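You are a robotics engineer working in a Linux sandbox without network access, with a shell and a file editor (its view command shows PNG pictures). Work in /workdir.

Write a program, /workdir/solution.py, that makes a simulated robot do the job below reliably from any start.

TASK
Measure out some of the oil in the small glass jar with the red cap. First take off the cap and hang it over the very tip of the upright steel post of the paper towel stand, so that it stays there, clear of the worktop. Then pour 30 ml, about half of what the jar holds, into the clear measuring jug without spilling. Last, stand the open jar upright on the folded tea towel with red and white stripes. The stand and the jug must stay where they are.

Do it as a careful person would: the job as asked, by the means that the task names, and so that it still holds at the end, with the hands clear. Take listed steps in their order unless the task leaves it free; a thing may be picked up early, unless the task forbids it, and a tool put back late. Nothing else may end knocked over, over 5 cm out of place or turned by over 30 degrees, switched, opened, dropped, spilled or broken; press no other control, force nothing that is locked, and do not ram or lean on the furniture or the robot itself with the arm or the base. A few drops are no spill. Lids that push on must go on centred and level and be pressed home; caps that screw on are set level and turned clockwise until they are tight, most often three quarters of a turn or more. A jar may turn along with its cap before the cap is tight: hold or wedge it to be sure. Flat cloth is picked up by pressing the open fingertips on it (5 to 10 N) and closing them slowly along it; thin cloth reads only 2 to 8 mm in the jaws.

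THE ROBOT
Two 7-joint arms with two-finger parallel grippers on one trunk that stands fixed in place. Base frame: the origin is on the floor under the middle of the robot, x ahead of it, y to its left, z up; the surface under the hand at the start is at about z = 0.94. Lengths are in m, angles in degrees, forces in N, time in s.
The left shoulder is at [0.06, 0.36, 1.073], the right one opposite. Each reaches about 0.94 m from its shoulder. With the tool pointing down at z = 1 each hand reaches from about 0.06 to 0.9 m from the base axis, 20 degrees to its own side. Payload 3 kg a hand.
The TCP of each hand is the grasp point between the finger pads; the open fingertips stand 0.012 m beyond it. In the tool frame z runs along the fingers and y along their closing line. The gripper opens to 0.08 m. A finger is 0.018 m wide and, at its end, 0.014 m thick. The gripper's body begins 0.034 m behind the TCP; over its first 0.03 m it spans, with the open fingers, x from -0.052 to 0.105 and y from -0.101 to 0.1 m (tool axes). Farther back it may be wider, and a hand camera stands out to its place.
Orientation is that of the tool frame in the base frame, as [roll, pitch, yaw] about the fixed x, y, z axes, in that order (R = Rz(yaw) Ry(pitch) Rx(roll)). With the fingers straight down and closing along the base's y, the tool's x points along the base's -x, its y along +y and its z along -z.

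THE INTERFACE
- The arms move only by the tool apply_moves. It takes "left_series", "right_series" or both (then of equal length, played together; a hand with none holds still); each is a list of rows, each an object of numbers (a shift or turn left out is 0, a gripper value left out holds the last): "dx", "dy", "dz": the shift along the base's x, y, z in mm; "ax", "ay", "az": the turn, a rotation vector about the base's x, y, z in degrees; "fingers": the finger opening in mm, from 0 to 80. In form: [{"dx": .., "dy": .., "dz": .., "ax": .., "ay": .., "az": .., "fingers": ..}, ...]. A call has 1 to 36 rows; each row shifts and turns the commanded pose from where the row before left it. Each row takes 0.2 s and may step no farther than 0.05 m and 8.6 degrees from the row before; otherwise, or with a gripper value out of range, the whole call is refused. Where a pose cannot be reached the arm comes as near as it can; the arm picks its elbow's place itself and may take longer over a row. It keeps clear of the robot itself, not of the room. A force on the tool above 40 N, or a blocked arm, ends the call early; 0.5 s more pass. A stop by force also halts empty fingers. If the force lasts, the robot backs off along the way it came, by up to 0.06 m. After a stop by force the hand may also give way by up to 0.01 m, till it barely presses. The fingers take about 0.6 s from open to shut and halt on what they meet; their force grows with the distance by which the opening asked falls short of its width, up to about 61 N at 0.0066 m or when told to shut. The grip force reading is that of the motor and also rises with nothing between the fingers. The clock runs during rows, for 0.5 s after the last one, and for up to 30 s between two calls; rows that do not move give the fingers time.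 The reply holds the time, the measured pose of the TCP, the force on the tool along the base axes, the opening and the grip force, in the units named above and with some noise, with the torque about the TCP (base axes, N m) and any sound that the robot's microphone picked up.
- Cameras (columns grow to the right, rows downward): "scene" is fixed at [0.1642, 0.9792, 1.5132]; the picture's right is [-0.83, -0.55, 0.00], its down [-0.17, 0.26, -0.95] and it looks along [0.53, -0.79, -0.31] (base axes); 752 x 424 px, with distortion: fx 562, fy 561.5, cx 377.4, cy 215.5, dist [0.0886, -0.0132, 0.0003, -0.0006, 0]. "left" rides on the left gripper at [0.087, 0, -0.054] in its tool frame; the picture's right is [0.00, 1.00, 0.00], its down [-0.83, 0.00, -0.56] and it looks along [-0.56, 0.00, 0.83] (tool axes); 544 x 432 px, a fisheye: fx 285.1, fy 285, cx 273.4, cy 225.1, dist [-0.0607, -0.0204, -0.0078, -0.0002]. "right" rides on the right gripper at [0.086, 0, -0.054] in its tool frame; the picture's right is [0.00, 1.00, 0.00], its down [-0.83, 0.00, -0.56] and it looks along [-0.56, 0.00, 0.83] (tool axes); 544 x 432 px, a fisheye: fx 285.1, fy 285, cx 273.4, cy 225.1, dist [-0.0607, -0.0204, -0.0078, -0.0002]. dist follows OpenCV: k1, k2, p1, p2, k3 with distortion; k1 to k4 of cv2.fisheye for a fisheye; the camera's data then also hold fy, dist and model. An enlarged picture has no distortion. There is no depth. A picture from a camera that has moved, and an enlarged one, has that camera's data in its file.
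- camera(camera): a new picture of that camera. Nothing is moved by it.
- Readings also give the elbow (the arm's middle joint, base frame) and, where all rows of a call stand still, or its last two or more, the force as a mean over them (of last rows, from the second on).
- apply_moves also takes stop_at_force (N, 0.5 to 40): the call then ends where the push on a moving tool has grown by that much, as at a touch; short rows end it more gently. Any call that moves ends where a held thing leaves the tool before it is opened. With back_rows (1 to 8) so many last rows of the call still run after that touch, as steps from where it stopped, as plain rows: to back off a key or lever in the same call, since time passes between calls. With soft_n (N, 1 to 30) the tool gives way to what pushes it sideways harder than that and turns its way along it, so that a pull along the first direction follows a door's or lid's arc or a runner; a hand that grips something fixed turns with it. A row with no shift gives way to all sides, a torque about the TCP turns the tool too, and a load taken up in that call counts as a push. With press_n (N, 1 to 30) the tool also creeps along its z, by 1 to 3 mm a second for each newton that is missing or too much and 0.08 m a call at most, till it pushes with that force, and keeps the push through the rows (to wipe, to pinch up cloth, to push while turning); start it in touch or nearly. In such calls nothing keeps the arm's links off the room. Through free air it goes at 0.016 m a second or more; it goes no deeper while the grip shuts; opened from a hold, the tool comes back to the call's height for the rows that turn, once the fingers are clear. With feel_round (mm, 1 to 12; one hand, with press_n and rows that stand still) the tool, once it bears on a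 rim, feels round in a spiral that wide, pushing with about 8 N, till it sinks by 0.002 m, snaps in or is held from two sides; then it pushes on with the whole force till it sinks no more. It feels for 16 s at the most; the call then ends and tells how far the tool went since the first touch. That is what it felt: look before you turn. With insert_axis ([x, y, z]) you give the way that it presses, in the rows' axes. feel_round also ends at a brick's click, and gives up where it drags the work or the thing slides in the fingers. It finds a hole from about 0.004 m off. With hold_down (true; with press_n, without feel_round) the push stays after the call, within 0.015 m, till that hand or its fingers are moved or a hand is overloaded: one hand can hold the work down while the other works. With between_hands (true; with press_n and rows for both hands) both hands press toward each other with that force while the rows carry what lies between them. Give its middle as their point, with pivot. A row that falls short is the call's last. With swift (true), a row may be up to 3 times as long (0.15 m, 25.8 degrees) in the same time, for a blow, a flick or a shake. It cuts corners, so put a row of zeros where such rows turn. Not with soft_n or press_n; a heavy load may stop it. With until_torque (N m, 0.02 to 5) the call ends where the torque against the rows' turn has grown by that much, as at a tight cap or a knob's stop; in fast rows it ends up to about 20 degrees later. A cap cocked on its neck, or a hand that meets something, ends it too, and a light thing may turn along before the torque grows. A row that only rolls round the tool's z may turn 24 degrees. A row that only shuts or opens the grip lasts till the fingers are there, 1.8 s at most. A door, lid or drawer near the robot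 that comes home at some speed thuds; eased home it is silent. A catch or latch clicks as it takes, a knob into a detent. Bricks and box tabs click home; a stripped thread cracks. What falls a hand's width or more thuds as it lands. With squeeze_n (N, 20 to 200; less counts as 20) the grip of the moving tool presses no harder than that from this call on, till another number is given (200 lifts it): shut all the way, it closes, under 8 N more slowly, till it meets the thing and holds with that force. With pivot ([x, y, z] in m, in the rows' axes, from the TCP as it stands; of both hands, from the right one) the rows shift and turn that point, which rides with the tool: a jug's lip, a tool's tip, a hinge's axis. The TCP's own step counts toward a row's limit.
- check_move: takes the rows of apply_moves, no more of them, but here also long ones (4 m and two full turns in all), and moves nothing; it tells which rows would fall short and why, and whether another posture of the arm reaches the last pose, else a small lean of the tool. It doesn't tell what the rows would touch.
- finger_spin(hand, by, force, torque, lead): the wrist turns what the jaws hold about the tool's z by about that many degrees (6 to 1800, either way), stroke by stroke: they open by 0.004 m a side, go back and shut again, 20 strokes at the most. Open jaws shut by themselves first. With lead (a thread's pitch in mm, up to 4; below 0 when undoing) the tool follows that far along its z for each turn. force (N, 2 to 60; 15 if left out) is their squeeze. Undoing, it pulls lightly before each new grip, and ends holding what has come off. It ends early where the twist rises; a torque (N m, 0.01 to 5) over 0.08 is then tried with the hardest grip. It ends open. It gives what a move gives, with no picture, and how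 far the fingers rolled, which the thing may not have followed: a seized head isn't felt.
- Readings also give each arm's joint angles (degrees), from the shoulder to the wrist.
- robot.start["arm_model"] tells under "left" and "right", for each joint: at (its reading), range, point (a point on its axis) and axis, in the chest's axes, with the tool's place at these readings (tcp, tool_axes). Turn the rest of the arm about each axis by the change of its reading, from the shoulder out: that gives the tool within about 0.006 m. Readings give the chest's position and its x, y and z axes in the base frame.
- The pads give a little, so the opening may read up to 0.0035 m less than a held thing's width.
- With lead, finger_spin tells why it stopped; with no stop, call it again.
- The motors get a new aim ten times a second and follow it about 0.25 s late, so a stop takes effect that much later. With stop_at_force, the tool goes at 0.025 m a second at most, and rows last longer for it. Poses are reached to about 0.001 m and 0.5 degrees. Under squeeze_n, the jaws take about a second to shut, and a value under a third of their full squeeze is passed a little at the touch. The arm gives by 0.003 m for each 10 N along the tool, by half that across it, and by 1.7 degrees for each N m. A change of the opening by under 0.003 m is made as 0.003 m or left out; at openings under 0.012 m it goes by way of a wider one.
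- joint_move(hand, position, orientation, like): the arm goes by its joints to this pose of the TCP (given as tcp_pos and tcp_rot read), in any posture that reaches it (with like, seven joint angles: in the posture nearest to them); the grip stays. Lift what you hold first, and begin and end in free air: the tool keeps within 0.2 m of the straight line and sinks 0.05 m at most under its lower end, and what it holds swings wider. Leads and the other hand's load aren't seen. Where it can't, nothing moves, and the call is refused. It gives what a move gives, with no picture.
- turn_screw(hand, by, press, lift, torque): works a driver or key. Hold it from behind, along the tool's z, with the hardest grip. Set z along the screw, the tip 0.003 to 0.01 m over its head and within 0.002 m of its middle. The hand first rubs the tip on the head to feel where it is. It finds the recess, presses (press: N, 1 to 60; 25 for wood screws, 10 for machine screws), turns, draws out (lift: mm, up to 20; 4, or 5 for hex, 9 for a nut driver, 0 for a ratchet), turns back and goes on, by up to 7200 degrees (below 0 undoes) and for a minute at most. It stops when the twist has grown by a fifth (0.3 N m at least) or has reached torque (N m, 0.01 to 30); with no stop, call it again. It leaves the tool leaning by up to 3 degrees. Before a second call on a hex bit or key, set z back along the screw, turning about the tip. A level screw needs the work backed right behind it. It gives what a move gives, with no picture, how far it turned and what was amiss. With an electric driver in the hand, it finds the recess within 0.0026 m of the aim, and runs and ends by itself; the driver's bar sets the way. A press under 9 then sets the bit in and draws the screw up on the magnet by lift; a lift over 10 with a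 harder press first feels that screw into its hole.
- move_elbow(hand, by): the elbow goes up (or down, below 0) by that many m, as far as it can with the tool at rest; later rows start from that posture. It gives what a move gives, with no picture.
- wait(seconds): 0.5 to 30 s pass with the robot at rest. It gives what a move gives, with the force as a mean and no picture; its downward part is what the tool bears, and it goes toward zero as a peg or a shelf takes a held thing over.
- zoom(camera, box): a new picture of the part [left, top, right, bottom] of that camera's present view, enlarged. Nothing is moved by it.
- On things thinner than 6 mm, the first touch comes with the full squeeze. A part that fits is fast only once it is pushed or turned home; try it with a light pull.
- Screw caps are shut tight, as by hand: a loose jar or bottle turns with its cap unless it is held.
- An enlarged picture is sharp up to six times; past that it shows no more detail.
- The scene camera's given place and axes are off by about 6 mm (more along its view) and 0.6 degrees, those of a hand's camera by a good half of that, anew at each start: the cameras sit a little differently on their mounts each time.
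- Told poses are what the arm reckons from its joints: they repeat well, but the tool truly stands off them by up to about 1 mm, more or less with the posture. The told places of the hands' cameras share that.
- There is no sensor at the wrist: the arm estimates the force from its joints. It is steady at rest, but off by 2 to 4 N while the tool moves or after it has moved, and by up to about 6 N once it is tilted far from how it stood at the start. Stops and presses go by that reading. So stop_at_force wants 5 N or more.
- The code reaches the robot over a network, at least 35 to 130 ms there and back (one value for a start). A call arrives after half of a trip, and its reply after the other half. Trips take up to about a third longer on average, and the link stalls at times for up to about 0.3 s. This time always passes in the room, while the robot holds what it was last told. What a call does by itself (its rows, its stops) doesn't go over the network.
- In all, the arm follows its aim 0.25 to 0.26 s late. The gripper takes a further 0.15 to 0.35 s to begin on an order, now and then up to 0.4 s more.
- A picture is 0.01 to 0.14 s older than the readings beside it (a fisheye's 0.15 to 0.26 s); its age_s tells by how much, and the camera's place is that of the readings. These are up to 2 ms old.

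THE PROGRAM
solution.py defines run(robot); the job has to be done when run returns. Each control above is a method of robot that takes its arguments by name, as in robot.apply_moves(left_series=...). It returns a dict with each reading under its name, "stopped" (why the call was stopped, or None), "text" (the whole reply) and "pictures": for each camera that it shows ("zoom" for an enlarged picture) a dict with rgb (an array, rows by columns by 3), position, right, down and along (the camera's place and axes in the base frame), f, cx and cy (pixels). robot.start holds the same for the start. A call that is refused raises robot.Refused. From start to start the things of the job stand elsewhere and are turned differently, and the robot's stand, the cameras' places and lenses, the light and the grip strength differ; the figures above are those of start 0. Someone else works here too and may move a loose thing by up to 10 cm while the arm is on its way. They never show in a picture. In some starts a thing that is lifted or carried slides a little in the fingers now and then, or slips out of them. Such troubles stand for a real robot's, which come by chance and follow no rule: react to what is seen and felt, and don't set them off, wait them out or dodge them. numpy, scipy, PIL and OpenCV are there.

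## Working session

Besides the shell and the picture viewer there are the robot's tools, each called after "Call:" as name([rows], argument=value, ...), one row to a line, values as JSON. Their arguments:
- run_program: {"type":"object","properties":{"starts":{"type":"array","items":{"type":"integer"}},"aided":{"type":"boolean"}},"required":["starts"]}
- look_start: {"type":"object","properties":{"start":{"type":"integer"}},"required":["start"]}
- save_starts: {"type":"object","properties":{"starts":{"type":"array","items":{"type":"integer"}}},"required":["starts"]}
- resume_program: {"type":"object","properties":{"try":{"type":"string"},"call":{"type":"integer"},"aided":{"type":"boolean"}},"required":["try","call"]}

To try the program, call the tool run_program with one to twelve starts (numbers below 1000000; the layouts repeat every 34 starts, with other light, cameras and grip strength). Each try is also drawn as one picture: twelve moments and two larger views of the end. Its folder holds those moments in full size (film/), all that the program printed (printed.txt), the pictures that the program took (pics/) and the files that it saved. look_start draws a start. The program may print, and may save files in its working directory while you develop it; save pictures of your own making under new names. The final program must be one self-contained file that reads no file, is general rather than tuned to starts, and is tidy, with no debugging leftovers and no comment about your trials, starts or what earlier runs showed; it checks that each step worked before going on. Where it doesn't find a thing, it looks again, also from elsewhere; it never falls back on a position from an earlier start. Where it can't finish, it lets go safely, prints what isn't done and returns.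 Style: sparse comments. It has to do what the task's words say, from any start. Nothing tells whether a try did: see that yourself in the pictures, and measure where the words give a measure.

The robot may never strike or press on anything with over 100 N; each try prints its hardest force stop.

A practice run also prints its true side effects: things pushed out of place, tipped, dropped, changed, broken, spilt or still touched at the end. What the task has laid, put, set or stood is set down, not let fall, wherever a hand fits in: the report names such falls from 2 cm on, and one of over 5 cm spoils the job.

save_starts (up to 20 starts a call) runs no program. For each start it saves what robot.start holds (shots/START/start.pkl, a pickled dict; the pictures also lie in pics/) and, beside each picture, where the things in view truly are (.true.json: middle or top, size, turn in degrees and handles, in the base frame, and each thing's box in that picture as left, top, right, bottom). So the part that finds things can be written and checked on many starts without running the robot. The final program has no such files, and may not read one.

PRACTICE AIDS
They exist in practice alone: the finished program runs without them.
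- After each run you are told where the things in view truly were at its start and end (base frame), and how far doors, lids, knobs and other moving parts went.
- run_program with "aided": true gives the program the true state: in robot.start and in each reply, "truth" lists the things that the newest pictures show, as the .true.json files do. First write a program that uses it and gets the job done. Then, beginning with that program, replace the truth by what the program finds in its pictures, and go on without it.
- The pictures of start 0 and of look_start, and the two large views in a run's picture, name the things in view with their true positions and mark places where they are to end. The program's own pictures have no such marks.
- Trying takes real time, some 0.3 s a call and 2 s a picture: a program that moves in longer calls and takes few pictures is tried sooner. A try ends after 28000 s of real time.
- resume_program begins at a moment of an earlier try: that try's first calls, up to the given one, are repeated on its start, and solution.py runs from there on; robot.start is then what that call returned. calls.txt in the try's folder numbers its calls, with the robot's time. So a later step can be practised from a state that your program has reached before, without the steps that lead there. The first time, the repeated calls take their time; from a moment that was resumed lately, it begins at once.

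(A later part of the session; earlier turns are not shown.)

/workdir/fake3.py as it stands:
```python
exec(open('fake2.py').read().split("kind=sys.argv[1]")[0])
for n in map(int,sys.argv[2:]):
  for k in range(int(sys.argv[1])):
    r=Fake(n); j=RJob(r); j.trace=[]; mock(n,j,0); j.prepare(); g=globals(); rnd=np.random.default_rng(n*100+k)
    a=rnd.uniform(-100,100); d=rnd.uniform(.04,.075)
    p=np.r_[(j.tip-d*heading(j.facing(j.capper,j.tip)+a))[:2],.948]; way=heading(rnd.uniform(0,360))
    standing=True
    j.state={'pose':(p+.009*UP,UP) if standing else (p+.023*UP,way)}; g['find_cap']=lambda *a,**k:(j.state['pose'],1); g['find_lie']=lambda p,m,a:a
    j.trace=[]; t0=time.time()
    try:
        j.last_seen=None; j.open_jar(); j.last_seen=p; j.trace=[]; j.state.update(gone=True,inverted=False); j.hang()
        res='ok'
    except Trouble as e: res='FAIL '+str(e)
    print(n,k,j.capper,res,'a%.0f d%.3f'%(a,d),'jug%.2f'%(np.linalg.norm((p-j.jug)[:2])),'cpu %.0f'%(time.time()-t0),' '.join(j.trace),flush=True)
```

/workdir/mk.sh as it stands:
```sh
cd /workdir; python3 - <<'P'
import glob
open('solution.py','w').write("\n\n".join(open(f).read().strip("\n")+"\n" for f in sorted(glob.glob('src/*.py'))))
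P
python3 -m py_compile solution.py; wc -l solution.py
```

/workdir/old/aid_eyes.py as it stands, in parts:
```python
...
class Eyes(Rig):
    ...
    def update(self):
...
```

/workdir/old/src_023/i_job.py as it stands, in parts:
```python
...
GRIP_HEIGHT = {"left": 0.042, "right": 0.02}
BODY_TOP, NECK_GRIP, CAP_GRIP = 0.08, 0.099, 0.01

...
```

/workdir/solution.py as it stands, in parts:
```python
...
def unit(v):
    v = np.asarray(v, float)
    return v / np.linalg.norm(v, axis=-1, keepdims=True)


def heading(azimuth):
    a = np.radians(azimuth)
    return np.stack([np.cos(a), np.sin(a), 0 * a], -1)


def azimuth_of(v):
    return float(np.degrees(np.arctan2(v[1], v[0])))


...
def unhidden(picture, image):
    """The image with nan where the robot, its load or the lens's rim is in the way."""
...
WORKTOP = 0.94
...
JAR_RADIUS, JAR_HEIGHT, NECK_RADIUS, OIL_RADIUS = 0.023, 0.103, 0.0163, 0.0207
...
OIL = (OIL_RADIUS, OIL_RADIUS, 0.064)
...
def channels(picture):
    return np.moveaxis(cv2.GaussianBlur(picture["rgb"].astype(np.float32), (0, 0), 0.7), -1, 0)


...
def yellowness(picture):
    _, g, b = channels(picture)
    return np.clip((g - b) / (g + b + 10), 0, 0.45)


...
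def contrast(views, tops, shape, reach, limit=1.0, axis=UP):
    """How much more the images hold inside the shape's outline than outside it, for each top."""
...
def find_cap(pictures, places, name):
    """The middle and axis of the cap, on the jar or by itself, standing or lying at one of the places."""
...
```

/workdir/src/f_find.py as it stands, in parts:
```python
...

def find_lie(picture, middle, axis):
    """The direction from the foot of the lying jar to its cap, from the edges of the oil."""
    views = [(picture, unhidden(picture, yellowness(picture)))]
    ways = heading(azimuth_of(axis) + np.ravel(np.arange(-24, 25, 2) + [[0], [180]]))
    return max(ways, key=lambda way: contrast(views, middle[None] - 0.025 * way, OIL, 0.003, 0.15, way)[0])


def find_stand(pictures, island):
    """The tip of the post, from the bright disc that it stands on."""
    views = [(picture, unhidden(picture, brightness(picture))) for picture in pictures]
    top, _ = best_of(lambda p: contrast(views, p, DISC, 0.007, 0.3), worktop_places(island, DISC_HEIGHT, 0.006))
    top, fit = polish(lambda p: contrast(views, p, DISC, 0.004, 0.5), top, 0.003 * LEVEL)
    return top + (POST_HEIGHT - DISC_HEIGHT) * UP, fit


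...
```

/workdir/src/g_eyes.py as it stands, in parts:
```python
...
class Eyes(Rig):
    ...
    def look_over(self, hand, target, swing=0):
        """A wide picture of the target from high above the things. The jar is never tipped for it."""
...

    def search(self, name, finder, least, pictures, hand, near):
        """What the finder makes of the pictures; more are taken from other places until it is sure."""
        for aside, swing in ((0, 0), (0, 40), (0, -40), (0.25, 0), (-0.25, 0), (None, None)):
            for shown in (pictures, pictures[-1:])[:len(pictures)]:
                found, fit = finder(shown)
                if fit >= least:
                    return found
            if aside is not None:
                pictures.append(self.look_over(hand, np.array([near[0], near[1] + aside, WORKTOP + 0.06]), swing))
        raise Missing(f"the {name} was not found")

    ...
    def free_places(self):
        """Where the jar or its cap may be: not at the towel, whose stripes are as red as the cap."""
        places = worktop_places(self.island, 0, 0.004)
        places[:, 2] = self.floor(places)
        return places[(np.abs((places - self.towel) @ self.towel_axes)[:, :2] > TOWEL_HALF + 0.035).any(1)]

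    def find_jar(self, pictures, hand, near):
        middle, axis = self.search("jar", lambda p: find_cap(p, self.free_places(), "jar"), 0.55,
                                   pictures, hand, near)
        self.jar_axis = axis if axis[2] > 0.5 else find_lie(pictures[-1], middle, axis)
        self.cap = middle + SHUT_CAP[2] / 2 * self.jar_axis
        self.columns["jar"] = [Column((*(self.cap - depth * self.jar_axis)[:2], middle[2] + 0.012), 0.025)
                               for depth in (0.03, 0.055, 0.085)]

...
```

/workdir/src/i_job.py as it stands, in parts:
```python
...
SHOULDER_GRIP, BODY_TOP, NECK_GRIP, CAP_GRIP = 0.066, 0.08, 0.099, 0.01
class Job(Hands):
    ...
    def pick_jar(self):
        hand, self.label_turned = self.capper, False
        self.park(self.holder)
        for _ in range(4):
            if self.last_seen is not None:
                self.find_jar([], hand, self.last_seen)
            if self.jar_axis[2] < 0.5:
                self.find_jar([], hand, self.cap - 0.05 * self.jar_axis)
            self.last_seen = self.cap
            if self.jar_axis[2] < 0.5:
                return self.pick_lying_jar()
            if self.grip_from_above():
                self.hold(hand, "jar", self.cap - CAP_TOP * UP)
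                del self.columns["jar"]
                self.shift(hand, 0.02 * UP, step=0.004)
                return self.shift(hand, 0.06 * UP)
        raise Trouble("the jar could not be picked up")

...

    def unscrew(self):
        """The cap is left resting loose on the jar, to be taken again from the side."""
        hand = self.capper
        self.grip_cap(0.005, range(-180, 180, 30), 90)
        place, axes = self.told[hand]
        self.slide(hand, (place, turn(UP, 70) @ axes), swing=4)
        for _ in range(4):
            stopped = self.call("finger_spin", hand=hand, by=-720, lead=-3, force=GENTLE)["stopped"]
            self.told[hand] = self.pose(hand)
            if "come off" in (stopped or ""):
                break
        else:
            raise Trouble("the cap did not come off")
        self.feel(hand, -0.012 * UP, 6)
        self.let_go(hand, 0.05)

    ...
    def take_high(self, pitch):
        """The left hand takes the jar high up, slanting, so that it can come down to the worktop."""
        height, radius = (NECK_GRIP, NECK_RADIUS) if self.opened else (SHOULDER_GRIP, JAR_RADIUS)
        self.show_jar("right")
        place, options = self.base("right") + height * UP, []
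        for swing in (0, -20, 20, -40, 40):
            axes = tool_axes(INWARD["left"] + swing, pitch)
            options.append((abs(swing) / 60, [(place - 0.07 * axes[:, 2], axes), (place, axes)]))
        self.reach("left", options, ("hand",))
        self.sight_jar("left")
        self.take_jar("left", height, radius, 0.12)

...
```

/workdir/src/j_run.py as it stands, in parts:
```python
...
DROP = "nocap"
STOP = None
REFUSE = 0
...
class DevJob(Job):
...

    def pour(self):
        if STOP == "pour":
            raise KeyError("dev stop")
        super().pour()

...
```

Call:
run_program(starts=[146,147,155], aided=true)

```text
start 146: the program ran to its end; ended at 205 s after 109 calls; force stops 0; side effects: spice is still touched; picture: runs/025_start146/film.png
truly, at the start (base frame, m): spice jar middle [0.397, 0.062, 0.991], turned -115.0 degrees; lid middle [0.397, 0.062, 1.037], turned -115.0 degrees; paper towel stand middle [0.616, 0.0, 1.097], turned 101.0 degrees; measuring jug middle [0.59, 0.268, 1.012], turned -161.0 degrees; folded tea towel middle [0.844, 0.297, 0.948], turned -29.0 degrees
truly, at the end (base frame, m): spice jar middle [0.401, -0.004, 1.313], turned -166.0 degrees; lid middle [0.401, -0.005, 1.362], turned 179.0 degrees; paper towel stand middle [0.616, 0.0, 1.097], turned 101.0 degrees; measuring jug middle [0.59, 0.268, 1.012], turned -161.0 degrees; folded tea towel middle [0.844, 0.297, 0.948], turned -29.0 degrees
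trouble at call 47 dev
Not done: hanging the cap on the post (dev).
Not done: pouring 30 ml into the jug, standing the open jar on the towel.
trouble at call 74 the left hand could not take the jar
trouble at call 84 the left hand could not take the jar
trouble at call 95 the left hand could not take the jar
trouble at call 106 the left hand could not take the jar
Not done: putting the jar down (the left hand could not take the jar).
end 109 time 204.7

start 147: the program ran to its end; ended at 200 s after 108 calls; force stops 0; side effects: spice is still touched; picture: runs/025_start147/film.png
truly, at the start (base frame, m): spice jar middle [0.389, -0.003, 0.991], turned -121.0 degrees; lid middle [0.389, -0.003, 1.037], turned -121.0 degrees; paper towel stand middle [0.8, -0.186, 1.097], turned -149.0 degrees; measuring jug middle [0.585, 0.212, 1.012], turned 101.0 degrees; folded tea towel middle [0.829, 0.25, 0.948], turned 47.0 degrees
truly, at the end (base frame, m): spice jar middle [0.4, -0.004, 1.314], turned -166.0 degrees; lid middle [0.4, -0.004, 1.363], turned -180.0 degrees; paper towel stand middle [0.8, -0.186, 1.097], turned -149.0 degrees; measuring jug middle [0.585, 0.212, 1.012], turned 101.0 degrees; folded tea towel middle [0.829, 0.25, 0.948], turned 47.0 degrees
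trouble at call 47 dev
Not done: hanging the cap on the post (dev).
Not done: pouring 30 ml into the jug, standing the open jar on the towel.
trouble at call 74 the left hand could not take the jar
trouble at call 84 the left hand could not take the jar
trouble at call 94 the left hand could not take the jar
trouble at call 105 the left hand could not take the jar
Not done: putting the jar down (the left hand could not take the jar).
end 108 time 199.7

start 155: the program ran to its end; ended at 180 s after 94 calls; force stops 0; side effects: spice is still touched; picture: runs/025_start155/film.png
truly, at the start (base frame, m): spice jar middle [0.532, 0.021, 0.991], turned -10.0 degrees; lid middle [0.532, 0.021, 1.037], turned -10.0 degrees; paper towel stand middle [0.598, 0.406, 1.097], turned 129.0 degrees; measuring jug middle [0.388, 0.489, 1.012], turned 118.0 degrees; folded tea towel middle [0.486, 0.791, 0.948], turned 96.0 degrees
truly, at the end (base frame, m): spice jar middle [0.401, -0.001, 1.316], turned -122.0 degrees; lid middle [0.401, -0.002, 1.365], turned -161.0 degrees; paper towel stand middle [0.598, 0.406, 1.097], turned 129.0 degrees; measuring jug middle [0.388, 0.489, 1.012], turned 118.0 degrees; folded tea towel middle [0.486, 0.791, 0.948], turned 96.0 degrees; drinking glass middle [0.691, 0.012, 1.022], turned -135.0 degrees; drinking glass middle [0.754, -0.051, 1.023], turned -135.0 degrees
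truly, parts that move: dishwasher program dial turns from 0 (shut) to 240 (open) degrees: 0 at the start, 0 to 0 on the way, 0 at the end
trouble at call 46 dev
Not done: hanging the cap on the post (dev).
Not done: pouring 30 ml into the jug, standing the open jar on the towel.
trouble at call 58 the left hand could not take the jar
trouble at call 70 the left hand could not take the jar
trouble at call 80 the left hand could not take the jar
trouble at call 91 the left hand could not take the jar
Not done: putting the jar down (the left hand could not take the jar).
end 94 time 180.2
```

```bash
cd /workdir && grep -v "^      " runs/025_start155/dev.txt | awk '$1>=47 && $1<=62' | cut -c1-260 | sed 's/attempt\/put_jar_back\///' | head -30
```

```text
47 attempt/draw_back/draw_back/grip apply 114.1 left [0.3998, 0.0005, 1.4054] F [-0.1, -0.7, 0.4] w 0.0796 0.0451  
48 attempt/draw_back/draw_back/back_off/shift/slide apply 115.5 left [0.3992, -0.0004, 1.456] F [-0.6, -1.0, 1.1] w 0.0796 0.0451  
49 attempt/draw_back/draw_back/park/reach/bend joint 117.4 left [0.4394, 0.089, 1.4569] F [-0.5, -0.3, 0.0] w 0.0796 0.0451  dq 6
50 attempt/draw_back/draw_back/park/reach/bend joint 119.2 left [0.4561, 0.2378, 1.4329] F [-0.7, 0.0, 0.8] w 0.0796 0.0451  dq 0
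51 attempt/draw_back/draw_back/park/reach/bend joint 121.0 left [0.4199, 0.3903, 1.3725] F [-1.7, 0.3, -0.4] w 0.0796 0.0451  dq 0
52 take_high/show_jar/slide apply 122.0 right [0.3999, 0.001, 1.2847] F [0.3, 1.2, -1.7] w 0.0796 0.0451  
53 take_high/reach/bend joint 123.4 left [0.3995, 0.0344, 1.3922] F [-1.3, 1.0, 0.0] w 0.0796 0.0451  dq 1
55   PIC take_high/sight_jar left {'right': [0.4, 0.0001, 1.2649]} TRUE foot [0.4, 0.0, 1.2645] 1 -122.0 cap [0.4, 0.0, 1.374] 1
56 take_high/take_jar/approach/slide apply 125.8 left [0.3994, 0.0178, 1.3619] F [-0.5, -0.6, -0.2] w 0.0796 0.0451  
57 take_high/take_jar/approach/feel apply 128.4 left [0.4, 0.0048, 1.3391] F [-0.7, 0.8, 0.2] w 0.0796 0.0451 stopped in row 10 (left hand): the force on the tool changed by as much as was asked; the commanded pose now lies on the row's li
58 take_high/take_jar/approach/back_off/shift/slide apply 129.5 left [0.3991, 0.025, 1.3738] F [-2.1, 0.0, -0.4] w 0.0796 0.0451  
59 attempt/draw_back/draw_back/grip apply 130.9 left [0.3991, 0.0251, 1.3739] F [-2.2, 0.0, -0.5] w 0.0796 0.0451  
60 attempt/draw_back/draw_back/back_off/shift/slide apply 132.3 left [0.3994, 0.0501, 1.4169] F [-0.7, -0.2, -0.5] w 0.0796 0.0451  
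61 attempt/draw_back/draw_back/park/reach/bend joint 134.5 left [0.4216, 0.3893, 1.3727] F [0.0, 0.5, -0.2] w 0.0796 0.0451  dq 0
62 attempt/draw_back/draw_back/park/reach/slide apply 136.0 left [0.418, 0.3907, 1.3733] F [0.0, -0.3, -0.6] w 0.0796 0.0451  
```

```bash
cd /workdir && sed -i 's/^SHOULDER_GRIP, BODY_TOP, NECK_GRIP, CAP_GRIP = .*/BODY_TOP, SHOULDER_GRIP, NECK_GRIP, CAP_GRIP = 0.08, 0.085, 0.099, 0.01/' src/i_job.py; sh mk.sh
```

```text
1841 solution.py
```

Call:
run_program(starts=[146,155], aided=true)

```text
start 146: the program ran to its end; ended at 223 s after 124 calls; force stops 0; side effects: spice tipped; spice was dropped, not set down; spice/cap was dropped, not set down; picture: runs/026_start146/film.png
truly, at the start (base frame, m): spice jar middle [0.397, 0.062, 0.991], turned -115.0 degrees; lid middle [0.397, 0.062, 1.037], turned -115.0 degrees; paper towel stand middle [0.616, 0.0, 1.097], turned 101.0 degrees; measuring jug middle [0.59, 0.268, 1.012], turned -161.0 degrees; folded tea towel middle [0.844, 0.297, 0.948], turned -29.0 degrees
truly, at the end (base frame, m): spice jar middle [0.449, 0.157, 0.963], turned -20.0 degrees; lid middle [0.464, 0.2, 0.963], turned -20.0 degrees; paper towel stand middle [0.616, 0.0, 1.097], turned 101.0 degrees; measuring jug middle [0.59, 0.268, 1.012], turned -161.0 degrees; folded tea towel middle [0.844, 0.297, 0.948], turned -29.0 degrees; drinking glass middle [0.497, -0.38, 1.022], turned 180.0 degrees; drinking glass middle [0.497, -0.47, 1.023], turned 180.0 degrees; wine glass middle [0.497, -0.564, 1.043], turned 180.0 degrees; dish rack middle [0.58, -0.52, 1.004], turned -90.0 degrees
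trouble at call 17 the jar slipped out of the fingers
trouble at call 41 the jar slipped out of the fingers
trouble at call 75 the jar could not be picked up
trouble at call 115 the jar could not be picked up
Not done: undoing the cap (the jar could not be picked up).
Not done: hanging the cap on the post.
Not done: pouring 30 ml into the jug, standing the open jar on the towel.
end 122 time 222.6

start 155: the program ran to its end; ended at 168 s after 80 calls; force stops 0; side effects: none; picture: runs/026_start155/film.png
truly, at the start (base frame, m): spice jar middle [0.532, 0.021, 0.991], turned -10.0 degrees; lid middle [0.532, 0.021, 1.037], turned -10.0 degrees; paper towel stand middle [0.598, 0.406, 1.097], turned 129.0 degrees; measuring jug middle [0.388, 0.489, 1.012], turned 118.0 degrees; folded tea towel middle [0.486, 0.791, 0.948], turned 96.0 degrees
truly, at the end (base frame, m): spice jar middle [0.533, 0.023, 0.991], turned -100.0 degrees; lid middle [0.533, 0.023, 1.04], turned -137.0 degrees; paper towel stand middle [0.598, 0.406, 1.097], turned 129.0 degrees; measuring jug middle [0.388, 0.489, 1.012], turned 118.0 degrees; folded tea towel middle [0.486, 0.791, 0.948], turned 96.0 degrees; drinking glass middle [0.691, 0.012, 1.022], turned -135.0 degrees; drinking glass middle [0.754, -0.051, 1.023], turned -135.0 degrees; dish rack middle [0.848, -0.028, 1.004], turned -45.0 degrees; wine glass middle [0.821, -0.118, 1.043], turned -135.0 degrees; drinking glass middle [0.888, -0.185, 1.024], turned -135.0 degrees
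truly, parts that move: dishwasher program dial turns from 0 (shut) to 240 (open) degrees: 0 at the start, 0 to 0 on the way, 0 at the end
trouble at call 46 dev
Not done: hanging the cap on the post (dev).
Not done: pouring 30 ml into the jug, standing the open jar on the towel.
trouble at call 58 the left hand could not take the jar
end 80 time 168.0
```

```bash
cd /workdir && awk '($1>=13 && $1<=76) || /^      /' runs/026_start146/dev.txt | sed -n '12,200p' | cut -c1-215 | sed 's/attempt\/open_jar\///' | grep -v -E "reach/bend joint " | head -64
```

```text
15 pick_jar/grip_from_above/shut_on/grip apply 42.2 right [0.3967, 0.0634, 1.0361] F [0.9, 2.5, -0.6] w 0.0799 0.0383  
16 pick_jar/shift/slide apply 44.4 right [0.3968, 0.0632, 1.056] F [1.0, 3.1, -5.0] w 0.0799 0.0383  
17 pick_jar/shift/slide apply_moves RAISED the jar slipped out of the fingers 48.4 [0.4205, 0.3899, 1.3725] [0.3963, 0.0631, 1.1125]
18 attempt/draw_back/draw_back/grip apply 49.8 left [0.4205, 0.3899, 1.3726] F [-1.8, 0.1, 1.9] w 0.0799 0.0  
19 attempt/draw_back/draw_back/back_off/shift/slide apply 51.2 left [0.3992, 0.4029, 1.4163] F [-0.5, 0.1, 1.5] w 0.0799 0.0  
21 attempt/draw_back/draw_back/grip apply 54.4 right [0.3963, 0.063, 1.1126] F [-0.7, 2.2, -1.2] w 0.0799 0.0799  
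22 attempt/draw_back/draw_back/back_off/shift/slide apply 55.8 right [0.3961, 0.0629, 1.1632] F [0.9, 3.7, -1.7] w 0.0799 0.0799  
25 pick_jar/find_jar/search/look_over/reach/slide apply 61.9 right [0.3398, -0.0102, 1.3261] F [-0.3, 3.5, -1.4] w 0.0799 0.0799  
27   PIC pick_jar/find_jar/search/look_over right {} TRUE foot [0.398, 0.062, 0.9395] 0 -114.0 cap [0.398, 0.062, 1.046] 0
      find_cap (([0.398, 0.0635, 1.035] [0.0, 0.0, 1.0]) 1.0) (0.5s)
30   PIC pick_jar/grip_from_above/centre_cap/see_cap right {} TRUE foot [0.398, 0.062, 0.9395] 0 -114.0 cap [0.398, 0.062, 1.046] 0
      fit_cap ([0.3975, 0.0639, 1.0457] 0.9916) (1.7s)
31 pick_jar/grip_from_above/centre_cap/slide apply 75.7 right [0.3981, 0.0635, 1.1161] F [0.6, 2.0, -0.2] w 0.0799 0.0799  
33   PIC pick_jar/grip_from_above/centre_cap/see_cap right {} TRUE foot [0.398, 0.062, 0.9395] 0 -114.0 cap [0.398, 0.062, 1.046] 0
      fit_cap ([0.3974, 0.0631, 1.0448] 0.9987) (1.7s)
34 pick_jar/grip_from_above/approach/slide apply 80.0 right [0.3974, 0.0638, 1.0757] F [0.6, 1.9, 1.0] w 0.0799 0.0799  
35 pick_jar/grip_from_above/approach/feel apply 82.7 right [0.3972, 0.0638, 1.0362] F [0.9, 2.6, 0.6] w 0.0799 0.0799  
37   PIC pick_jar/grip_from_above/see_cap right {} TRUE foot [0.398, 0.062, 0.9395] 0 -114.0 cap [0.398, 0.062, 1.046] 0
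      fit_cap ([0.3974, 0.0629, 1.046] 0.9658) (0.0s)
38 pick_jar/grip_from_above/shut_on/grip apply 86.2 right [0.3973, 0.0637, 1.0364] F [0.9, 2.3, 0.3] w 0.0799 0.0386  
39 pick_jar/shift/slide apply 88.4 right [0.3971, 0.0638, 1.0572] F [0.6, 3.5, -4.1] w 0.0799 0.0386  
40 pick_jar/shift/slide apply 90.0 right [0.3969, 0.0633, 1.1165] F [0.3, 3.7, -4.7] w 0.0799 0.0386  
41 give_to_holder/give_to_holder/present/reach/bend joint_move RAISED the jar slipped out of the fingers 94.2 [0.4203, 0.3904, 1.3733] [0.4058, 0.061, 1.1633]
42 attempt/draw_back/draw_back/grip apply 95.6 left [0.4203, 0.3904, 1.3733] F [0.3, -1.0, 0.0] w 0.0799 0.0  
43 attempt/draw_back/draw_back/back_off/shift/slide apply 97.2 left [0.3982, 0.4025, 1.4164] F [-0.6, 0.3, -0.1] w 0.0799 0.0  
45 attempt/draw_back/draw_back/grip apply 100.2 right [0.4058, 0.0609, 1.1632] F [0.3, 4.0, -0.6] w 0.0799 0.0799  
46 attempt/draw_back/draw_back/back_off/shift/slide apply 101.6 right [0.4058, 0.0607, 1.2136] F [-0.9, 2.7, -1.8] w 0.0799 0.0799  
51   PIC pick_jar/find_jar/search/look_over right {} TRUE foot [0.449, 0.157, 0.9115] 90 -20.0 cap [0.464, 0.2, 0.972] 90
      find_cap (([0.4632, 0.1998, 0.963] [-0.0408, 0.9992, 0.0]) 0.7301) (0.6s)
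      find_lie [0.3034, 0.9529, 0.0] (0.0s)
54   PIC pick_jar/find_jar/search/look_over right {} TRUE foot [0.449, 0.157, 0.9115] 90 -20.0 cap [0.464, 0.2, 0.972] 90
      find_cap (([0.4412, 0.1666, 1.035] [0.0, 0.0, 1.0]) 0.6882) (0.6s)
57   PIC pick_jar/grip_from_above/centre_cap/see_cap right {} TRUE foot [0.449, 0.157, 0.9115] 90 -20.0 cap [0.464, 0.2, 0.972] 90
      fit_cap ([0.45, 0.1672, 1.0216] 0.2905) (1.9s)
60   PIC pick_jar/find_jar/search/look_over right {} TRUE foot [0.449, 0.157, 0.9115] 90 -20.0 cap [0.464, 0.2, 0.972] 90
      find_cap (([0.4393, 0.1671, 1.035] [0.0, 0.0, 1.0]) 0.6955) (0.6s)
63   PIC pick_jar/grip_from_above/centre_cap/see_cap right {} TRUE foot [0.449, 0.157, 0.9115] 90 -20.0 cap [0.464, 0.2, 0.972] 90
      fit_cap ([0.4502, 0.1687, 1.0194] 0.2901) (1.8s)
66   PIC pick_jar/find_jar/search/look_over right {} TRUE foot [0.449, 0.157, 0.9115] 90 -20.0 cap [0.464, 0.2, 0.972] 90
      find_cap (([0.4388, 0.167, 1.035] [0.0, 0.0, 1.0]) 0.7127) (0.6s)
69   PIC pick_jar/grip_from_above/centre_cap/see_cap right {} TRUE foot [0.449, 0.157, 0.9115] 90 -20.0 cap [0.464, 0.2, 0.972] 90
      fit_cap ([0.4602, 0.1933, 0.982] 0.6197) (1.8s)
72   PIC pick_jar/find_jar/search/look_over right {} TRUE foot [0.449, 0.157, 0.9115] 90 -20.0 cap [0.464, 0.2, 0.972] 90
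      find_cap (([0.4393, 0.167, 1.035] [0.0, 0.0, 1.0]) 0.6891) (0.6s)
75   PIC pick_jar/grip_from_above/centre_cap/see_cap right {} TRUE foot [0.449, 0.157, 0.9115] 90 -20.0 cap [0.464, 0.2, 0.972] 90
      fit_cap ([0.4497, 0.1675, 1.0216] 0.2841) (1.9s)
76 attempt/draw_back/draw_back/grip apply 153.6 left [0.4201, 0.3902, 1.3731] F [0.1, -0.4, 2.5] w 0.0799 0.0799  
      find_cap (([0.4394, 0.1667, 1.035] [0.0, 0.0, 1.0]) 0.701) (0.5s)
      fit_cap ([0.45, 0.1683, 1.0199] 0.2916) (1.8s)
      find_cap (([0.4638, 0.2054, 0.963] [0.2474, 0.9689, 0.0]) 0.7231) (0.5s)
      find_lie [0.2811, 0.9597, 0.0] (0.0s)
      find_cap (([0.4408, 0.1669, 1.035] [0.0, 0.0, 1.0]) 0.7418) (0.5s)
      fit_cap ([0.4503, 0.1681, 1.0204] 0.2903) (1.9s)
      find_cap (([0.4636, 0.2053, 0.963] [0.2685, 0.9633, 0.0]) 0.7191) (0.5s)
      find_lie [0.2685, 0.9633, 0.0] (0.0s)
      find_cap (([0.4412, 0.1671, 1.035] [0.0, 0.0, 1.0]) 0.719) (0.6s)
      fit_cap ([0.4505, 0.1681, 1.0205] 0.2901) (1.8s)
      find_cap (([0.4635, 0.2049, 0.963] [0.2779, 0.9606, 0.0]) 0.7157) (0.5s)
      find_lie [0.2779, 0.9606, 0.0] (0.0s)
      find_cap (([0.4412, 0.167, 1.035] [0.0, 0.0, 1.0]) 0.7242) (0.5s)
      fit_cap ([0.4503, 0.1683, 1.0203] 0.2896) (1.8s)
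```

```bash
cd /workdir && grep -v "^      " runs/026_start155/dev.txt | awk '$1>=55 && $1<=80' | cut -c1-200 | sed 's/attempt\/put_jar_back\///' | grep -v "bend joint" | head -30
```

```text
55   PIC take_high/sight_jar left {'right': [0.3995, 0.0004, 1.265]} TRUE foot [0.399, 0.0, 1.2645] 0 -125.0 cap [0.399, 0.0, 1.374] 0
56 take_high/take_jar/approach/slide apply 124.8 left [0.3994, 0.0187, 1.3812] F [-1.7, 0.9, -0.3] w 0.0797 0.0449  
57 take_high/take_jar/approach/feel apply 127.5 left [0.3995, -0.0017, 1.347] F [-1.0, 0.7, -0.5] w 0.0797 0.0449  
58 take_high/take_jar/shut_on/grip apply 129.3 left [0.3999, -0.0007, 1.3509] F [-0.9, -0.8, 7.8] w 0.04 0.0449  
59 attempt/draw_back/draw_back/grip apply 131.1 left [0.3996, -0.0013, 1.3468] F [-0.7, -0.6, 0.5] w 0.08 0.0449  
60 attempt/draw_back/draw_back/back_off/shift/slide apply 132.4 left [0.3993, 0.0241, 1.3903] F [-0.9, -0.2, -0.4] w 0.08 0.0449  
62 attempt/draw_back/draw_back/park/reach/slide apply 136.1 left [0.4185, 0.3899, 1.3731] F [0.2, 0.2, -0.8] w 0.08 0.0449  
63 take_high/show_jar/slide apply 136.9 right [0.3996, 0.0013, 1.2854] F [-0.5, 0.4, 0.0] w 0.08 0.0449  
66   PIC take_high/sight_jar left {'right': [0.4003, 0.0004, 1.2648]} TRUE foot [0.4, 0.0, 1.2665] 0 -124.0 cap [0.4, 0.0, 1.376] 0
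67 take_high/take_jar/approach/slide apply 141.4 left [0.4004, 0.0199, 1.3819] F [-0.8, 0.0, 0.4] w 0.08 0.0449  
68 take_high/take_jar/approach/feel apply 144.9 left [0.3999, 0.0003, 1.3487] F [-0.8, 0.0, -0.1] w 0.08 0.0449  
69 take_high/take_jar/shut_on/grip apply 146.7 left [0.4, 0.0004, 1.3492] F [-0.3, -1.0, 1.1] w 0.0436 0.0449  
70 take_high/take_jar/let_go/grip apply 148.5 right [0.3998, 0.0015, 1.2857] F [-0.8, 1.9, 0.1] w 0.0432 0.061  
71 take_high/take_jar/let_go/feel apply 150.2 right [0.3997, -0.0183, 1.2857] F [0.1, 2.1, 0.4] w 0.0432 0.061  
72 take_high/take_jar/let_go/slide apply 152.4 right [0.3996, -0.1184, 1.2862] F [-1.0, 1.5, 0.7] w 0.0432 0.061  
73 take_high/take_jar/let_go/grip apply 154.1 right [0.3997, -0.1186, 1.2863] F [-0.9, 1.4, 0.6] w 0.0432 0.0799  
75 set_down/touch_down/slide apply 157.4 left [0.5333, 0.022, 1.0543] F [-1.5, -0.2, -0.8] w 0.0431 0.0799  
76 set_down/touch_down/feel apply 161.6 left [0.533, 0.0226, 1.0267] F [-0.3, 0.3, -0.7] w 0.0402 0.0799 stopped in row 18 (left hand): the force on the tool changed by as much as
77 set_down/let_go/grip apply 163.3 left [0.533, 0.0225, 1.0267] F [-0.2, 0.0, -0.7] w 0.0562 0.0799  
78 set_down/let_go/feel apply 165.1 left [0.5286, 0.0304, 1.0441] F [-0.4, -0.4, -1.1] w 0.0562 0.0799  
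79 set_down/let_go/slide apply 166.2 left [0.521, 0.0433, 1.0696] F [0.1, 0.3, -1.6] w 0.0562 0.0799  
80 set_down/let_go/grip apply 168.0 left [0.521, 0.0433, 1.0695] F [0.0, 0.4, -1.5] w 0.08 0.0799  
```

```bash
cd /workdir && python3 - <<'E'
p='src/i_job.py'; s=open(p).read()
def rep(a,b,n=1):
    global s
    assert s.count(a)==n,(a,s.count(a))
    s=s.replace(a,b)
rep('''                self.find_jar([], hand, self.last_seen)
''','''                self.find_jar(self.look_round(hand, self.last_seen), hand, self.last_seen)
''')
rep('''                self.find_jar([], hand, self.cap - 0.05 * self.jar_axis)
''','''                self.find_jar(self.look_round(hand, self.cap), hand, self.cap)
''')
rep("BODY_TOP, SHOULDER_GRIP, NECK_GRIP, CAP_GRIP = 0.08, 0.085, 0.099, 0.01","BODY_TOP, NECK_GRIP, CAP_GRIP = 0.08, 0.099, 0.01")
rep("(SHOULDER_GRIP, JAR_RADIUS)","(BODY_TOP, JAR_RADIUS)")
open(p,'w').write(s)
p='src/g_eyes.py'; s=open(p).read()
rep('''    def search(self, name''','''    def look_round(self, hand, near):
        """Pictures from two sides, which tell what stands from what lies behind it."""
        return [self.look_over(hand, np.r_[near[:2], WORKTOP + 0.06], swing) for swing in (-40, 40)]

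    def search(self, name''')
open(p,'w').write(s)
E
sed -i 's/^DROP = .*/DROP = None/' src/j_run.py; sh mk.sh; cat ut.py | head -30; cat > t21.py <<'E'
exec(open('solution.py').read())
import pickle
def load(f):
    out=[]
    with open(f,'rb') as h:
        while True:
            try: out.append(pickle.load(h))
            except EOFError: break
    return out
L=load('runs/026_start146/log.pkl')
E=[e for e in L if 'find_jar' in e['tag'] and e['n']>45]
e=E[0]
class F(Eyes):
    def __init__(s): pass
f=F(); f.island=e['island']; vars(f).update(e['know'])
for e in E: print(e['n'],e['pic']['position'].round(3))
for a,b in [(0,1),(0,2),(1,2),(1,-1)]:
    print(a,b,find_cap([E[a]['pic'],E[b]['pic']],f.free_places(),'jar'))
import cv2
cv2.imwrite('v/a.jpg',np.hstack([E[0]['pic']['rgb'],E[1]['pic']['rgb']])[...,::-1])
E
python3 t21.py
```

```text
1845 solution.py
import json,pickle,glob,time,sys
for _f in sorted(glob.glob('src/*.py')): exec(compile(open(_f).read(),_f,'exec'))
from mont import mont
np.set_printoptions(precision=4,suppress=True,linewidth=170)
def load(f):
    j=json.load(open(f[:-4]+'.json')); p={k:(np.array(v) if isinstance(v,list) else v) for k,v in j.items()}
    p['rgb']=cv2.imread(f)[:,:,::-1].copy(); return p
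def shot(s): return pickle.load(open(f'shots/{s}/start.pkl','rb'))
def truth(s):
    T={}
    for c in ['scene','left','right']:
        for t in json.load(open(f'shots/{s}/pics/000_{c}.true.json'))['things']: T.setdefault(t['name'],t)
    return T
def u8(im,g=1): return (255*(np.clip(np.nan_to_num(im),0,255)/255.)**g).astype(np.uint8)
def save(f,im): cv2.imwrite(f,im[:,:,::-1] if im.ndim==3 else im,[1,92])
51 [ 0.294 -0.078  1.386]
54 [0.346 0.019 1.386]
60 [0.338 0.023 1.385]
66 [0.337 0.024 1.385]
72 [0.337 0.023 1.385]
85 [0.337 0.023 1.386]
91 [0.337 0.022 1.386]
94 [0.348 0.025 1.386]
100 [0.338 0.023 1.386]
103 [0.348 0.025 1.386]
109 [0.338 0.023 1.385]
112 [0.348 0.024 1.385]
0 1 ((array([0.46337063, 0.20081699, 0.963     ]), array([0.8879953 , 0.45985253, 0.        ])), np.float64(0.6412766821298688))
0 2 ((array([0.46299013, 0.20402073, 0.963     ]), array([0.22665788, 0.97397444, 0.        ])), np.float64(0.6346457837231836))
1 2 ((array([0.43993146, 0.16660962, 1.035     ]), array([0., 0., 1.])), np.float64(0.6839714299435369))
1 -1 ((array([0.44126239, 0.16680462, 1.035     ]), array([0., 0., 1.])), np.float64(0.7048421028151792))
```

View /workdir/v/a.jpg

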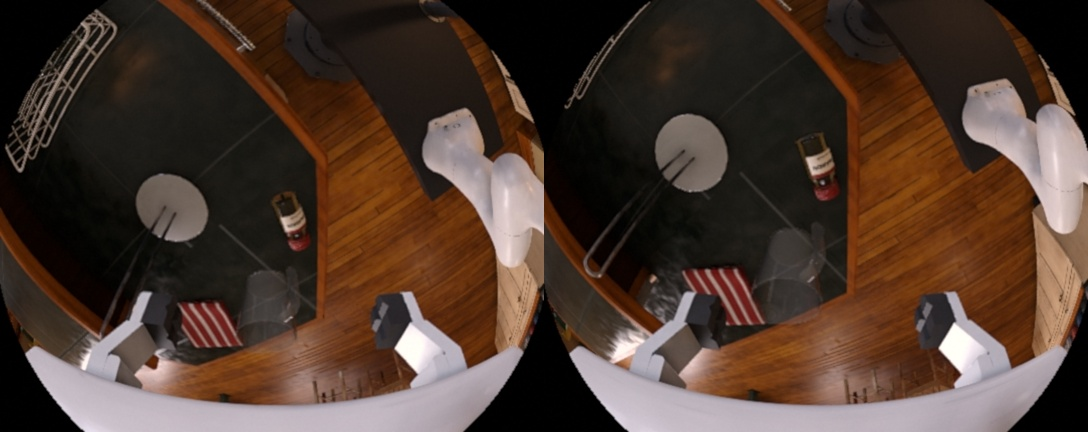

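```bash
cd /workdir && cat > t22.py <<'E'
exec(open('solution.py').read())
import pickle,glob,os
def load(f):
    out=[]
    with open(f,'rb') as h:
        while True:
            try: out.append(pickle.load(h))
            except Exception: break
    return out
S=[]
for d in sorted(glob.glob('runs/0[12]*')):
    if int(d[5:8])<16 or not os.path.exists(d+'/log.pkl'): continue
    if 'look_over' not in open(d+'/dev.txt').read(): continue
    if not any('find_jar' in l and 'pick_jar' in l for l in open(d+'/dev.txt')): continue
    L=load(d+'/log.pkl')
    if L and isinstance(L[0],list): L=L[0]
    E=[e for e in L if 'look_over' in e['tag'] and 'pick_jar' in e['tag'] and 'spice jar' in e['T'] and e['T']['spice jar']['tilt']>60 and e['T']['spice jar']['centre'][2]>0.9]
    S+=[(d,e) for e in E[:3]]
pickle.dump(S,open('/tmp/lying.pkl','wb'))
print(len(S))
E
python3 t22.py; cat > t23.py <<'E'
exec(open('solution.py').read())
import pickle
S=pickle.load(open('/tmp/lying.pkl','rb'))
class F(Eyes):
    def __init__(s): pass
for d,e in S:
    T=e['T']; lid=np.array(T['lid']['centre']); way=unit(lid-np.array(T['spice jar']['centre']))
    middle=lid-0.002*way; p=e['pic']
    ways=heading(np.arange(0,360,2)); out=[]
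    for img,lim in ((yellowness(p),0.15),(np.log(channels(p)[0]+8),0.3)):
        views=[(p,unhidden(p,img))]
        out.append(np.array([contrast(views,middle[None]-0.025*w,OIL,0.003,lim,w)[0] for w in ways]))
    out.append((out[0]+out[1])/2)
    txt=''
    for sc in out:
        b=ways[sc.argmax()]; far=ways@b<np.cos(np.radians(30))
        txt+=' | err %4.0f sc %.2f next %.2f'%((azimuth_of(b)-azimuth_of(way)+180)%360-180,sc.max(),sc[far].max())
    print(d[5:],e['n'],txt)
E
python3 t23.py
```

```text
17
016_start83 27  | err    2 sc 0.21 next 0.07 | err    4 sc 0.44 next 0.35 | err    4 sc 0.32 next 0.15
016_start83 41  | err    2 sc 0.50 next 0.08 | err    4 sc 0.42 next 0.30 | err    4 sc 0.44 next 0.18
016_start83 57  | err    2 sc 0.48 next 0.05 | err    4 sc 0.43 next 0.30 | err    2 sc 0.45 next 0.16
017_start108 27  | err   -1 sc 0.37 next 0.13 | err    1 sc 0.83 next 0.31 | err    1 sc 0.60 next 0.10
017_start108 30  | err   -1 sc 0.38 next 0.10 | err    1 sc 0.86 next 0.24 | err    1 sc 0.60 next 0.13
023_start127 31  | err   -5 sc 0.69 next 0.09 | err   -3 sc 0.69 next 0.09 | err   -3 sc 0.65 next 0.03
023_start127 34  | err   -5 sc 0.66 next 0.07 | err   -3 sc 0.73 next 0.10 | err   -3 sc 0.65 next 0.05
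023_start132 31  | err    4 sc 0.43 next 0.10 | err   -0 sc 0.57 next 0.12 | err    2 sc 0.48 next 0.02
023_start132 34  | err    4 sc 0.41 next 0.08 | err   -0 sc 0.48 next 0.11 | err    2 sc 0.43 next 0.02
023_start133 32  | err   -0 sc 0.46 next 0.11 | err   -0 sc 0.66 next 0.16 | err   -0 sc 0.56 next 0.06
023_start133 35  | err    2 sc 0.34 next 0.06 | err   -0 sc 0.75 next 0.24 | err    2 sc 0.54 next 0.06
023_start133 43  | err    2 sc 0.32 next 0.07 | err   -0 sc 0.78 next 0.24 | err   -0 sc 0.54 next 0.07
023_start139 30  | err    2 sc 0.34 next 0.12 | err   -0 sc 0.79 next 0.13 | err   -0 sc 0.55 next 0.05
023_start139 33  | err    2 sc 0.32 next 0.12 | err   -0 sc 0.79 next 0.14 | err   -0 sc 0.54 next 0.07
026_start146 51  | err    1 sc 0.35 next 0.08 | err   -3 sc 0.90 next 0.21 | err   -1 sc 0.56 next 0.07
026_start146 54  | err    1 sc 0.36 next 0.07 | err   -3 sc 0.83 next 0.12 | err   -1 sc 0.56 next 0.02
026_start146 60  | err    1 sc 0.37 next 0.08 | err   -1 sc 0.84 next 0.12 | err   -1 sc 0.57 next 0.02
```

```bash
cd /workdir && python3 - <<'E'
def rep(a,b,n=1):
    global s
    assert s.count(a)==n,(a,s.count(a))
    s=s.replace(a,b)
p='src/f_find.py'; s=open(p).read()
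old=s[s.index("def find_lie("):s.index("def find_stand(")]
rep(old,'''def find_lie(pictures, middle):
    """The direction from the foot of the lying jar to its cap, from the edges of the oil."""
    views = [(picture, unhidden(picture, yellowness(picture))) for picture in pictures]
    return max(heading(np.arange(0, 360, 2)),
               key=lambda way: contrast(views, middle[None] - 0.025 * way, OIL, 0.003, 0.15, way)[0])


''')
open(p,'w').write(s)
p='src/g_eyes.py'; s=open(p).read()
rep("find_lie(pictures[-1], middle, axis)","find_lie(pictures, middle)")
open(p,'w').write(s)
E
sed -i "s/g\['find_lie'\]=lambda p,m,a:a/g['find_lie']=lambda p,m:j.state['pose'][1]/" fake2.py fake3.py; sh mk.sh
(OMP_NUM_THREADS=1 python3 fake2.py jar 2 0 3 6 10 13 16 > /tmp/a.txt 2>&1 & OMP_NUM_THREADS=1 python3 fake2.py jar 2 19 22 25 28 31 33 > /tmp/b.txt 2>&1; wait); cat /tmp/a.txt /tmp/b.txt | cut -c1-170
python3 - <<'E'
p='/workdir/src/j_run.py'; s=open(p).read()
s=s.replace('DROP = None','DROP = "jar"',1).replace('STOP = None','STOP = "hang"',1)
s=s.replace('''    def pour(self):''','''    def unscrew(self):
        if STOP == "hang":
            raise KeyError("dev stop")
        super().unscrew()

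    def pour(self):''')
open(p,'w').write(s)
E
sh mk.sh
```

```text
1845 solution.py
0 0 right ok [0.65 0.18] 97 jug0.15 post0.34 cpu 3 park:0.3/156 park:0.2/157 look_ov:1.3/49 look_ov:1.2/108 look_ov:1.3/41 look_ov:1.2/109 take_fa:1.5/16 TOOK h0.060 p90 
0 1 right ok [0.58 0.07] -18 jug0.22 post0.23 cpu 2 park:0.3/156 park:0.2/157 look_ov:0.5/175 look_ov:0.3/124 look_ov:0.4/177 look_ov:0.3/119 take_fa:1.4/16 TOOK h0.060 p
3 0 right FAIL the right hand cannot reach its work [ 0.44 -0.34] -158 jug0.56 post0.45 cpu 2 park:0.3/156 park:0.3/157 look_ov:0.3/168 look_ov:0.3/166 look_ov:0.3/166 lo
3 1 right ok [ 0.66 -0.28] 72 jug0.46 post0.26 cpu 2 park:0.3/156 park:0.3/157 look_ov:0.3/193 look_ov:0.3/193 look_ov:0.3/193 look_ov:0.3/193 take_fa:1.9/16 TOOK h0.097 
6 0 left ok [0.54 0.16] 2 jug0.49 post0.35 cpu 1 park:0.3/156 park:0.4/156 look_ov:0.1/189 look_ov:0.3/189 look_ov:0.2/190 look_ov:0.2/189 take_fa:1.2/17 TOOK h0.060 p90 
6 1 left ok [0.55 0.16] 1 jug0.49 post0.35 cpu 1 park:0.3/156 park:0.4/156 look_ov:0.1/189 look_ov:0.3/189 look_ov:0.2/190 look_ov:0.2/190 take_fa:1.2/17 TOOK h0.060 p90 
10 0 right ok [0.45 0.05] 170 jug0.26 post0.17 cpu 2 park:0.4/156 park:0.2/157 look_ov:0.3/151 look_ov:0.3/118 look_ov:0.3/142 look_ov:0.3/125 take_fa:1.6/13 TOOK h0.060 
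10 1 right ok [0.5  0.17] 6 jug0.14 post0.20 cpu 2 park:0.4/156 park:0.2/157 look_ov:0.6/61 look_ov:0.4/100 look_ov:0.5/64 look_ov:0.4/96 take_fa:1.8/16 TOOK h0.020 p90 x
13 0 right ok [ 0.65 -0.07] 34 jug0.23 post0.16 cpu 2 park:0.4/156 park:0.3/157 look_ov:0.4/190 look_ov:0.3/190 look_ov:0.3/187 look_ov:0.3/189 take_fa:1.2/16 TOOK h0.060
13 1 right ok [ 0.54 -0.2 ] -53 jug0.35 post0.32 cpu 3 park:0.4/156 park:0.3/157 look_ov:0.2/187 look_ov:0.2/187 look_ov:0.3/187 look_ov:0.2/187 take_fa:1.3/17 TOOK h0.06
16 0 right FAIL the right hand cannot reach its work [ 0.71 -0.3 ] -0 jug0.48 post0.13 cpu 2 park:0.3/156 park:0.3/157 look_ov:0.4/146 look_ov:0.3/186 look_ov:0.3/136 loo
16 1 right ok [ 0.56 -0.34] -96 jug0.50 post0.29 cpu 2 park:0.3/156 park:0.3/157 look_ov:0.2/186 look_ov:0.3/185 look_ov:0.3/186 look_ov:0.3/185 take_fa:1.4/17 TOOK h0.06
19 0 left ok [0.44 0.13] -125 jug0.35 post0.32 cpu 2 park:0.2/156 park:0.4/156 look_ov:0.1/178 look_ov:0.3/177 look_ov:0.3/178 look_ov:0.3/176 take_fa:1.4/17 TOOK h0.060 
19 1 left ok [0.4  0.12] -23 jug0.36 post0.35 cpu 2 park:0.2/156 park:0.4/156 look_ov:0.1/174 look_ov:0.3/173 look_ov:0.3/176 look_ov:0.3/174 take_fa:1.2/17 TOOK h0.060 p
22 0 right ok [ 0.61 -0.2 ] 100 jug0.35 post0.18 cpu 2 park:0.3/157 park:0.2/157 look_ov:0.3/182 look_ov:0.3/192 look_ov:0.3/184 look_ov:0.3/192 take_fa:1.2/16 TOOK h0.06
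22 1 right ok [ 0.44 -0.14] 51 jug0.31 post0.30 cpu 2 park:0.3/157 park:0.2/157 look_ov:0.3/173 look_ov:0.3/178 look_ov:0.3/162 look_ov:0.3/180 take_fa:1.2/17 TOOK h0.060
25 0 right ok [ 0.46 -0.2 ] 163 jug0.56 post0.24 cpu 1 park:0.3/157 park:0.3/157 look_ov:0.2/177 look_ov:0.3/177 look_ov:0.3/176 look_ov:0.3/175 take_fa:1.3/17 TOOK h0.06
25 1 right ok [ 0.55 -0.11] 84 jug0.46 post0.16 cpu 1 park:0.3/157 park:0.3/157 look_ov:0.3/190 look_ov:0.2/144 look_ov:0.3/191 look_ov:0.2/139 take_fa:1.2/17 TOOK h0.060
28 0 right ok [ 0.49 -0.33] -43 jug0.55 post0.22 cpu 3 park:0.3/156 park:0.2/156 look_ov:0.2/177 look_ov:0.3/176 look_ov:0.3/178 look_ov:0.3/178 take_fa:3.5/13 TOOK h0.02
28 1 right ok [ 0.55 -0.24] -43 jug0.46 post0.14 cpu 2 park:0.3/156 park:0.2/156 look_ov:0.2/187 look_ov:0.2/176 look_ov:0.3/183 look_ov:0.2/175 take_fa:1.3/17 TOOK h0.06
31 0 right ok [ 0.71 -0.18] 128 jug0.42 post0.13 cpu 2 park:0.3/156 park:0.3/157 look_ov:0.4/163 look_ov:0.3/180 look_ov:0.3/171 look_ov:0.3/181 take_fa:1.8/17 TOOK h0.02
31 1 right ok [ 0.58 -0.27] 96 jug0.52 post0.28 cpu 3 park:0.3/156 park:0.3/157 look_ov:0.2/189 look_ov:0.2/189 look_ov:0.3/189 look_ov:0.2/189 take_fa:4.0/16 TOOK h0.097
33 0 right ok [ 0.68 -0.1 ] -88 jug0.28 post0.15 cpu 2 park:0.4/156 park:0.3/157 look_ov:0.4/188 look_ov:0.3/187 look_ov:0.3/189 look_ov:0.3/189 take_fa:1.8/16 TOOK h0.06
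33 1 right ok [ 0.6  -0.18] -175 jug0.36 post0.25 cpu 2 park:0.4/156 park:0.3/157 look_ov:0.3/191 look_ov:0.2/191 look_ov:0.3/191 look_ov:0.2/191 take_fa:1.4/16 TOOK h0.0
1850 solution.py
```

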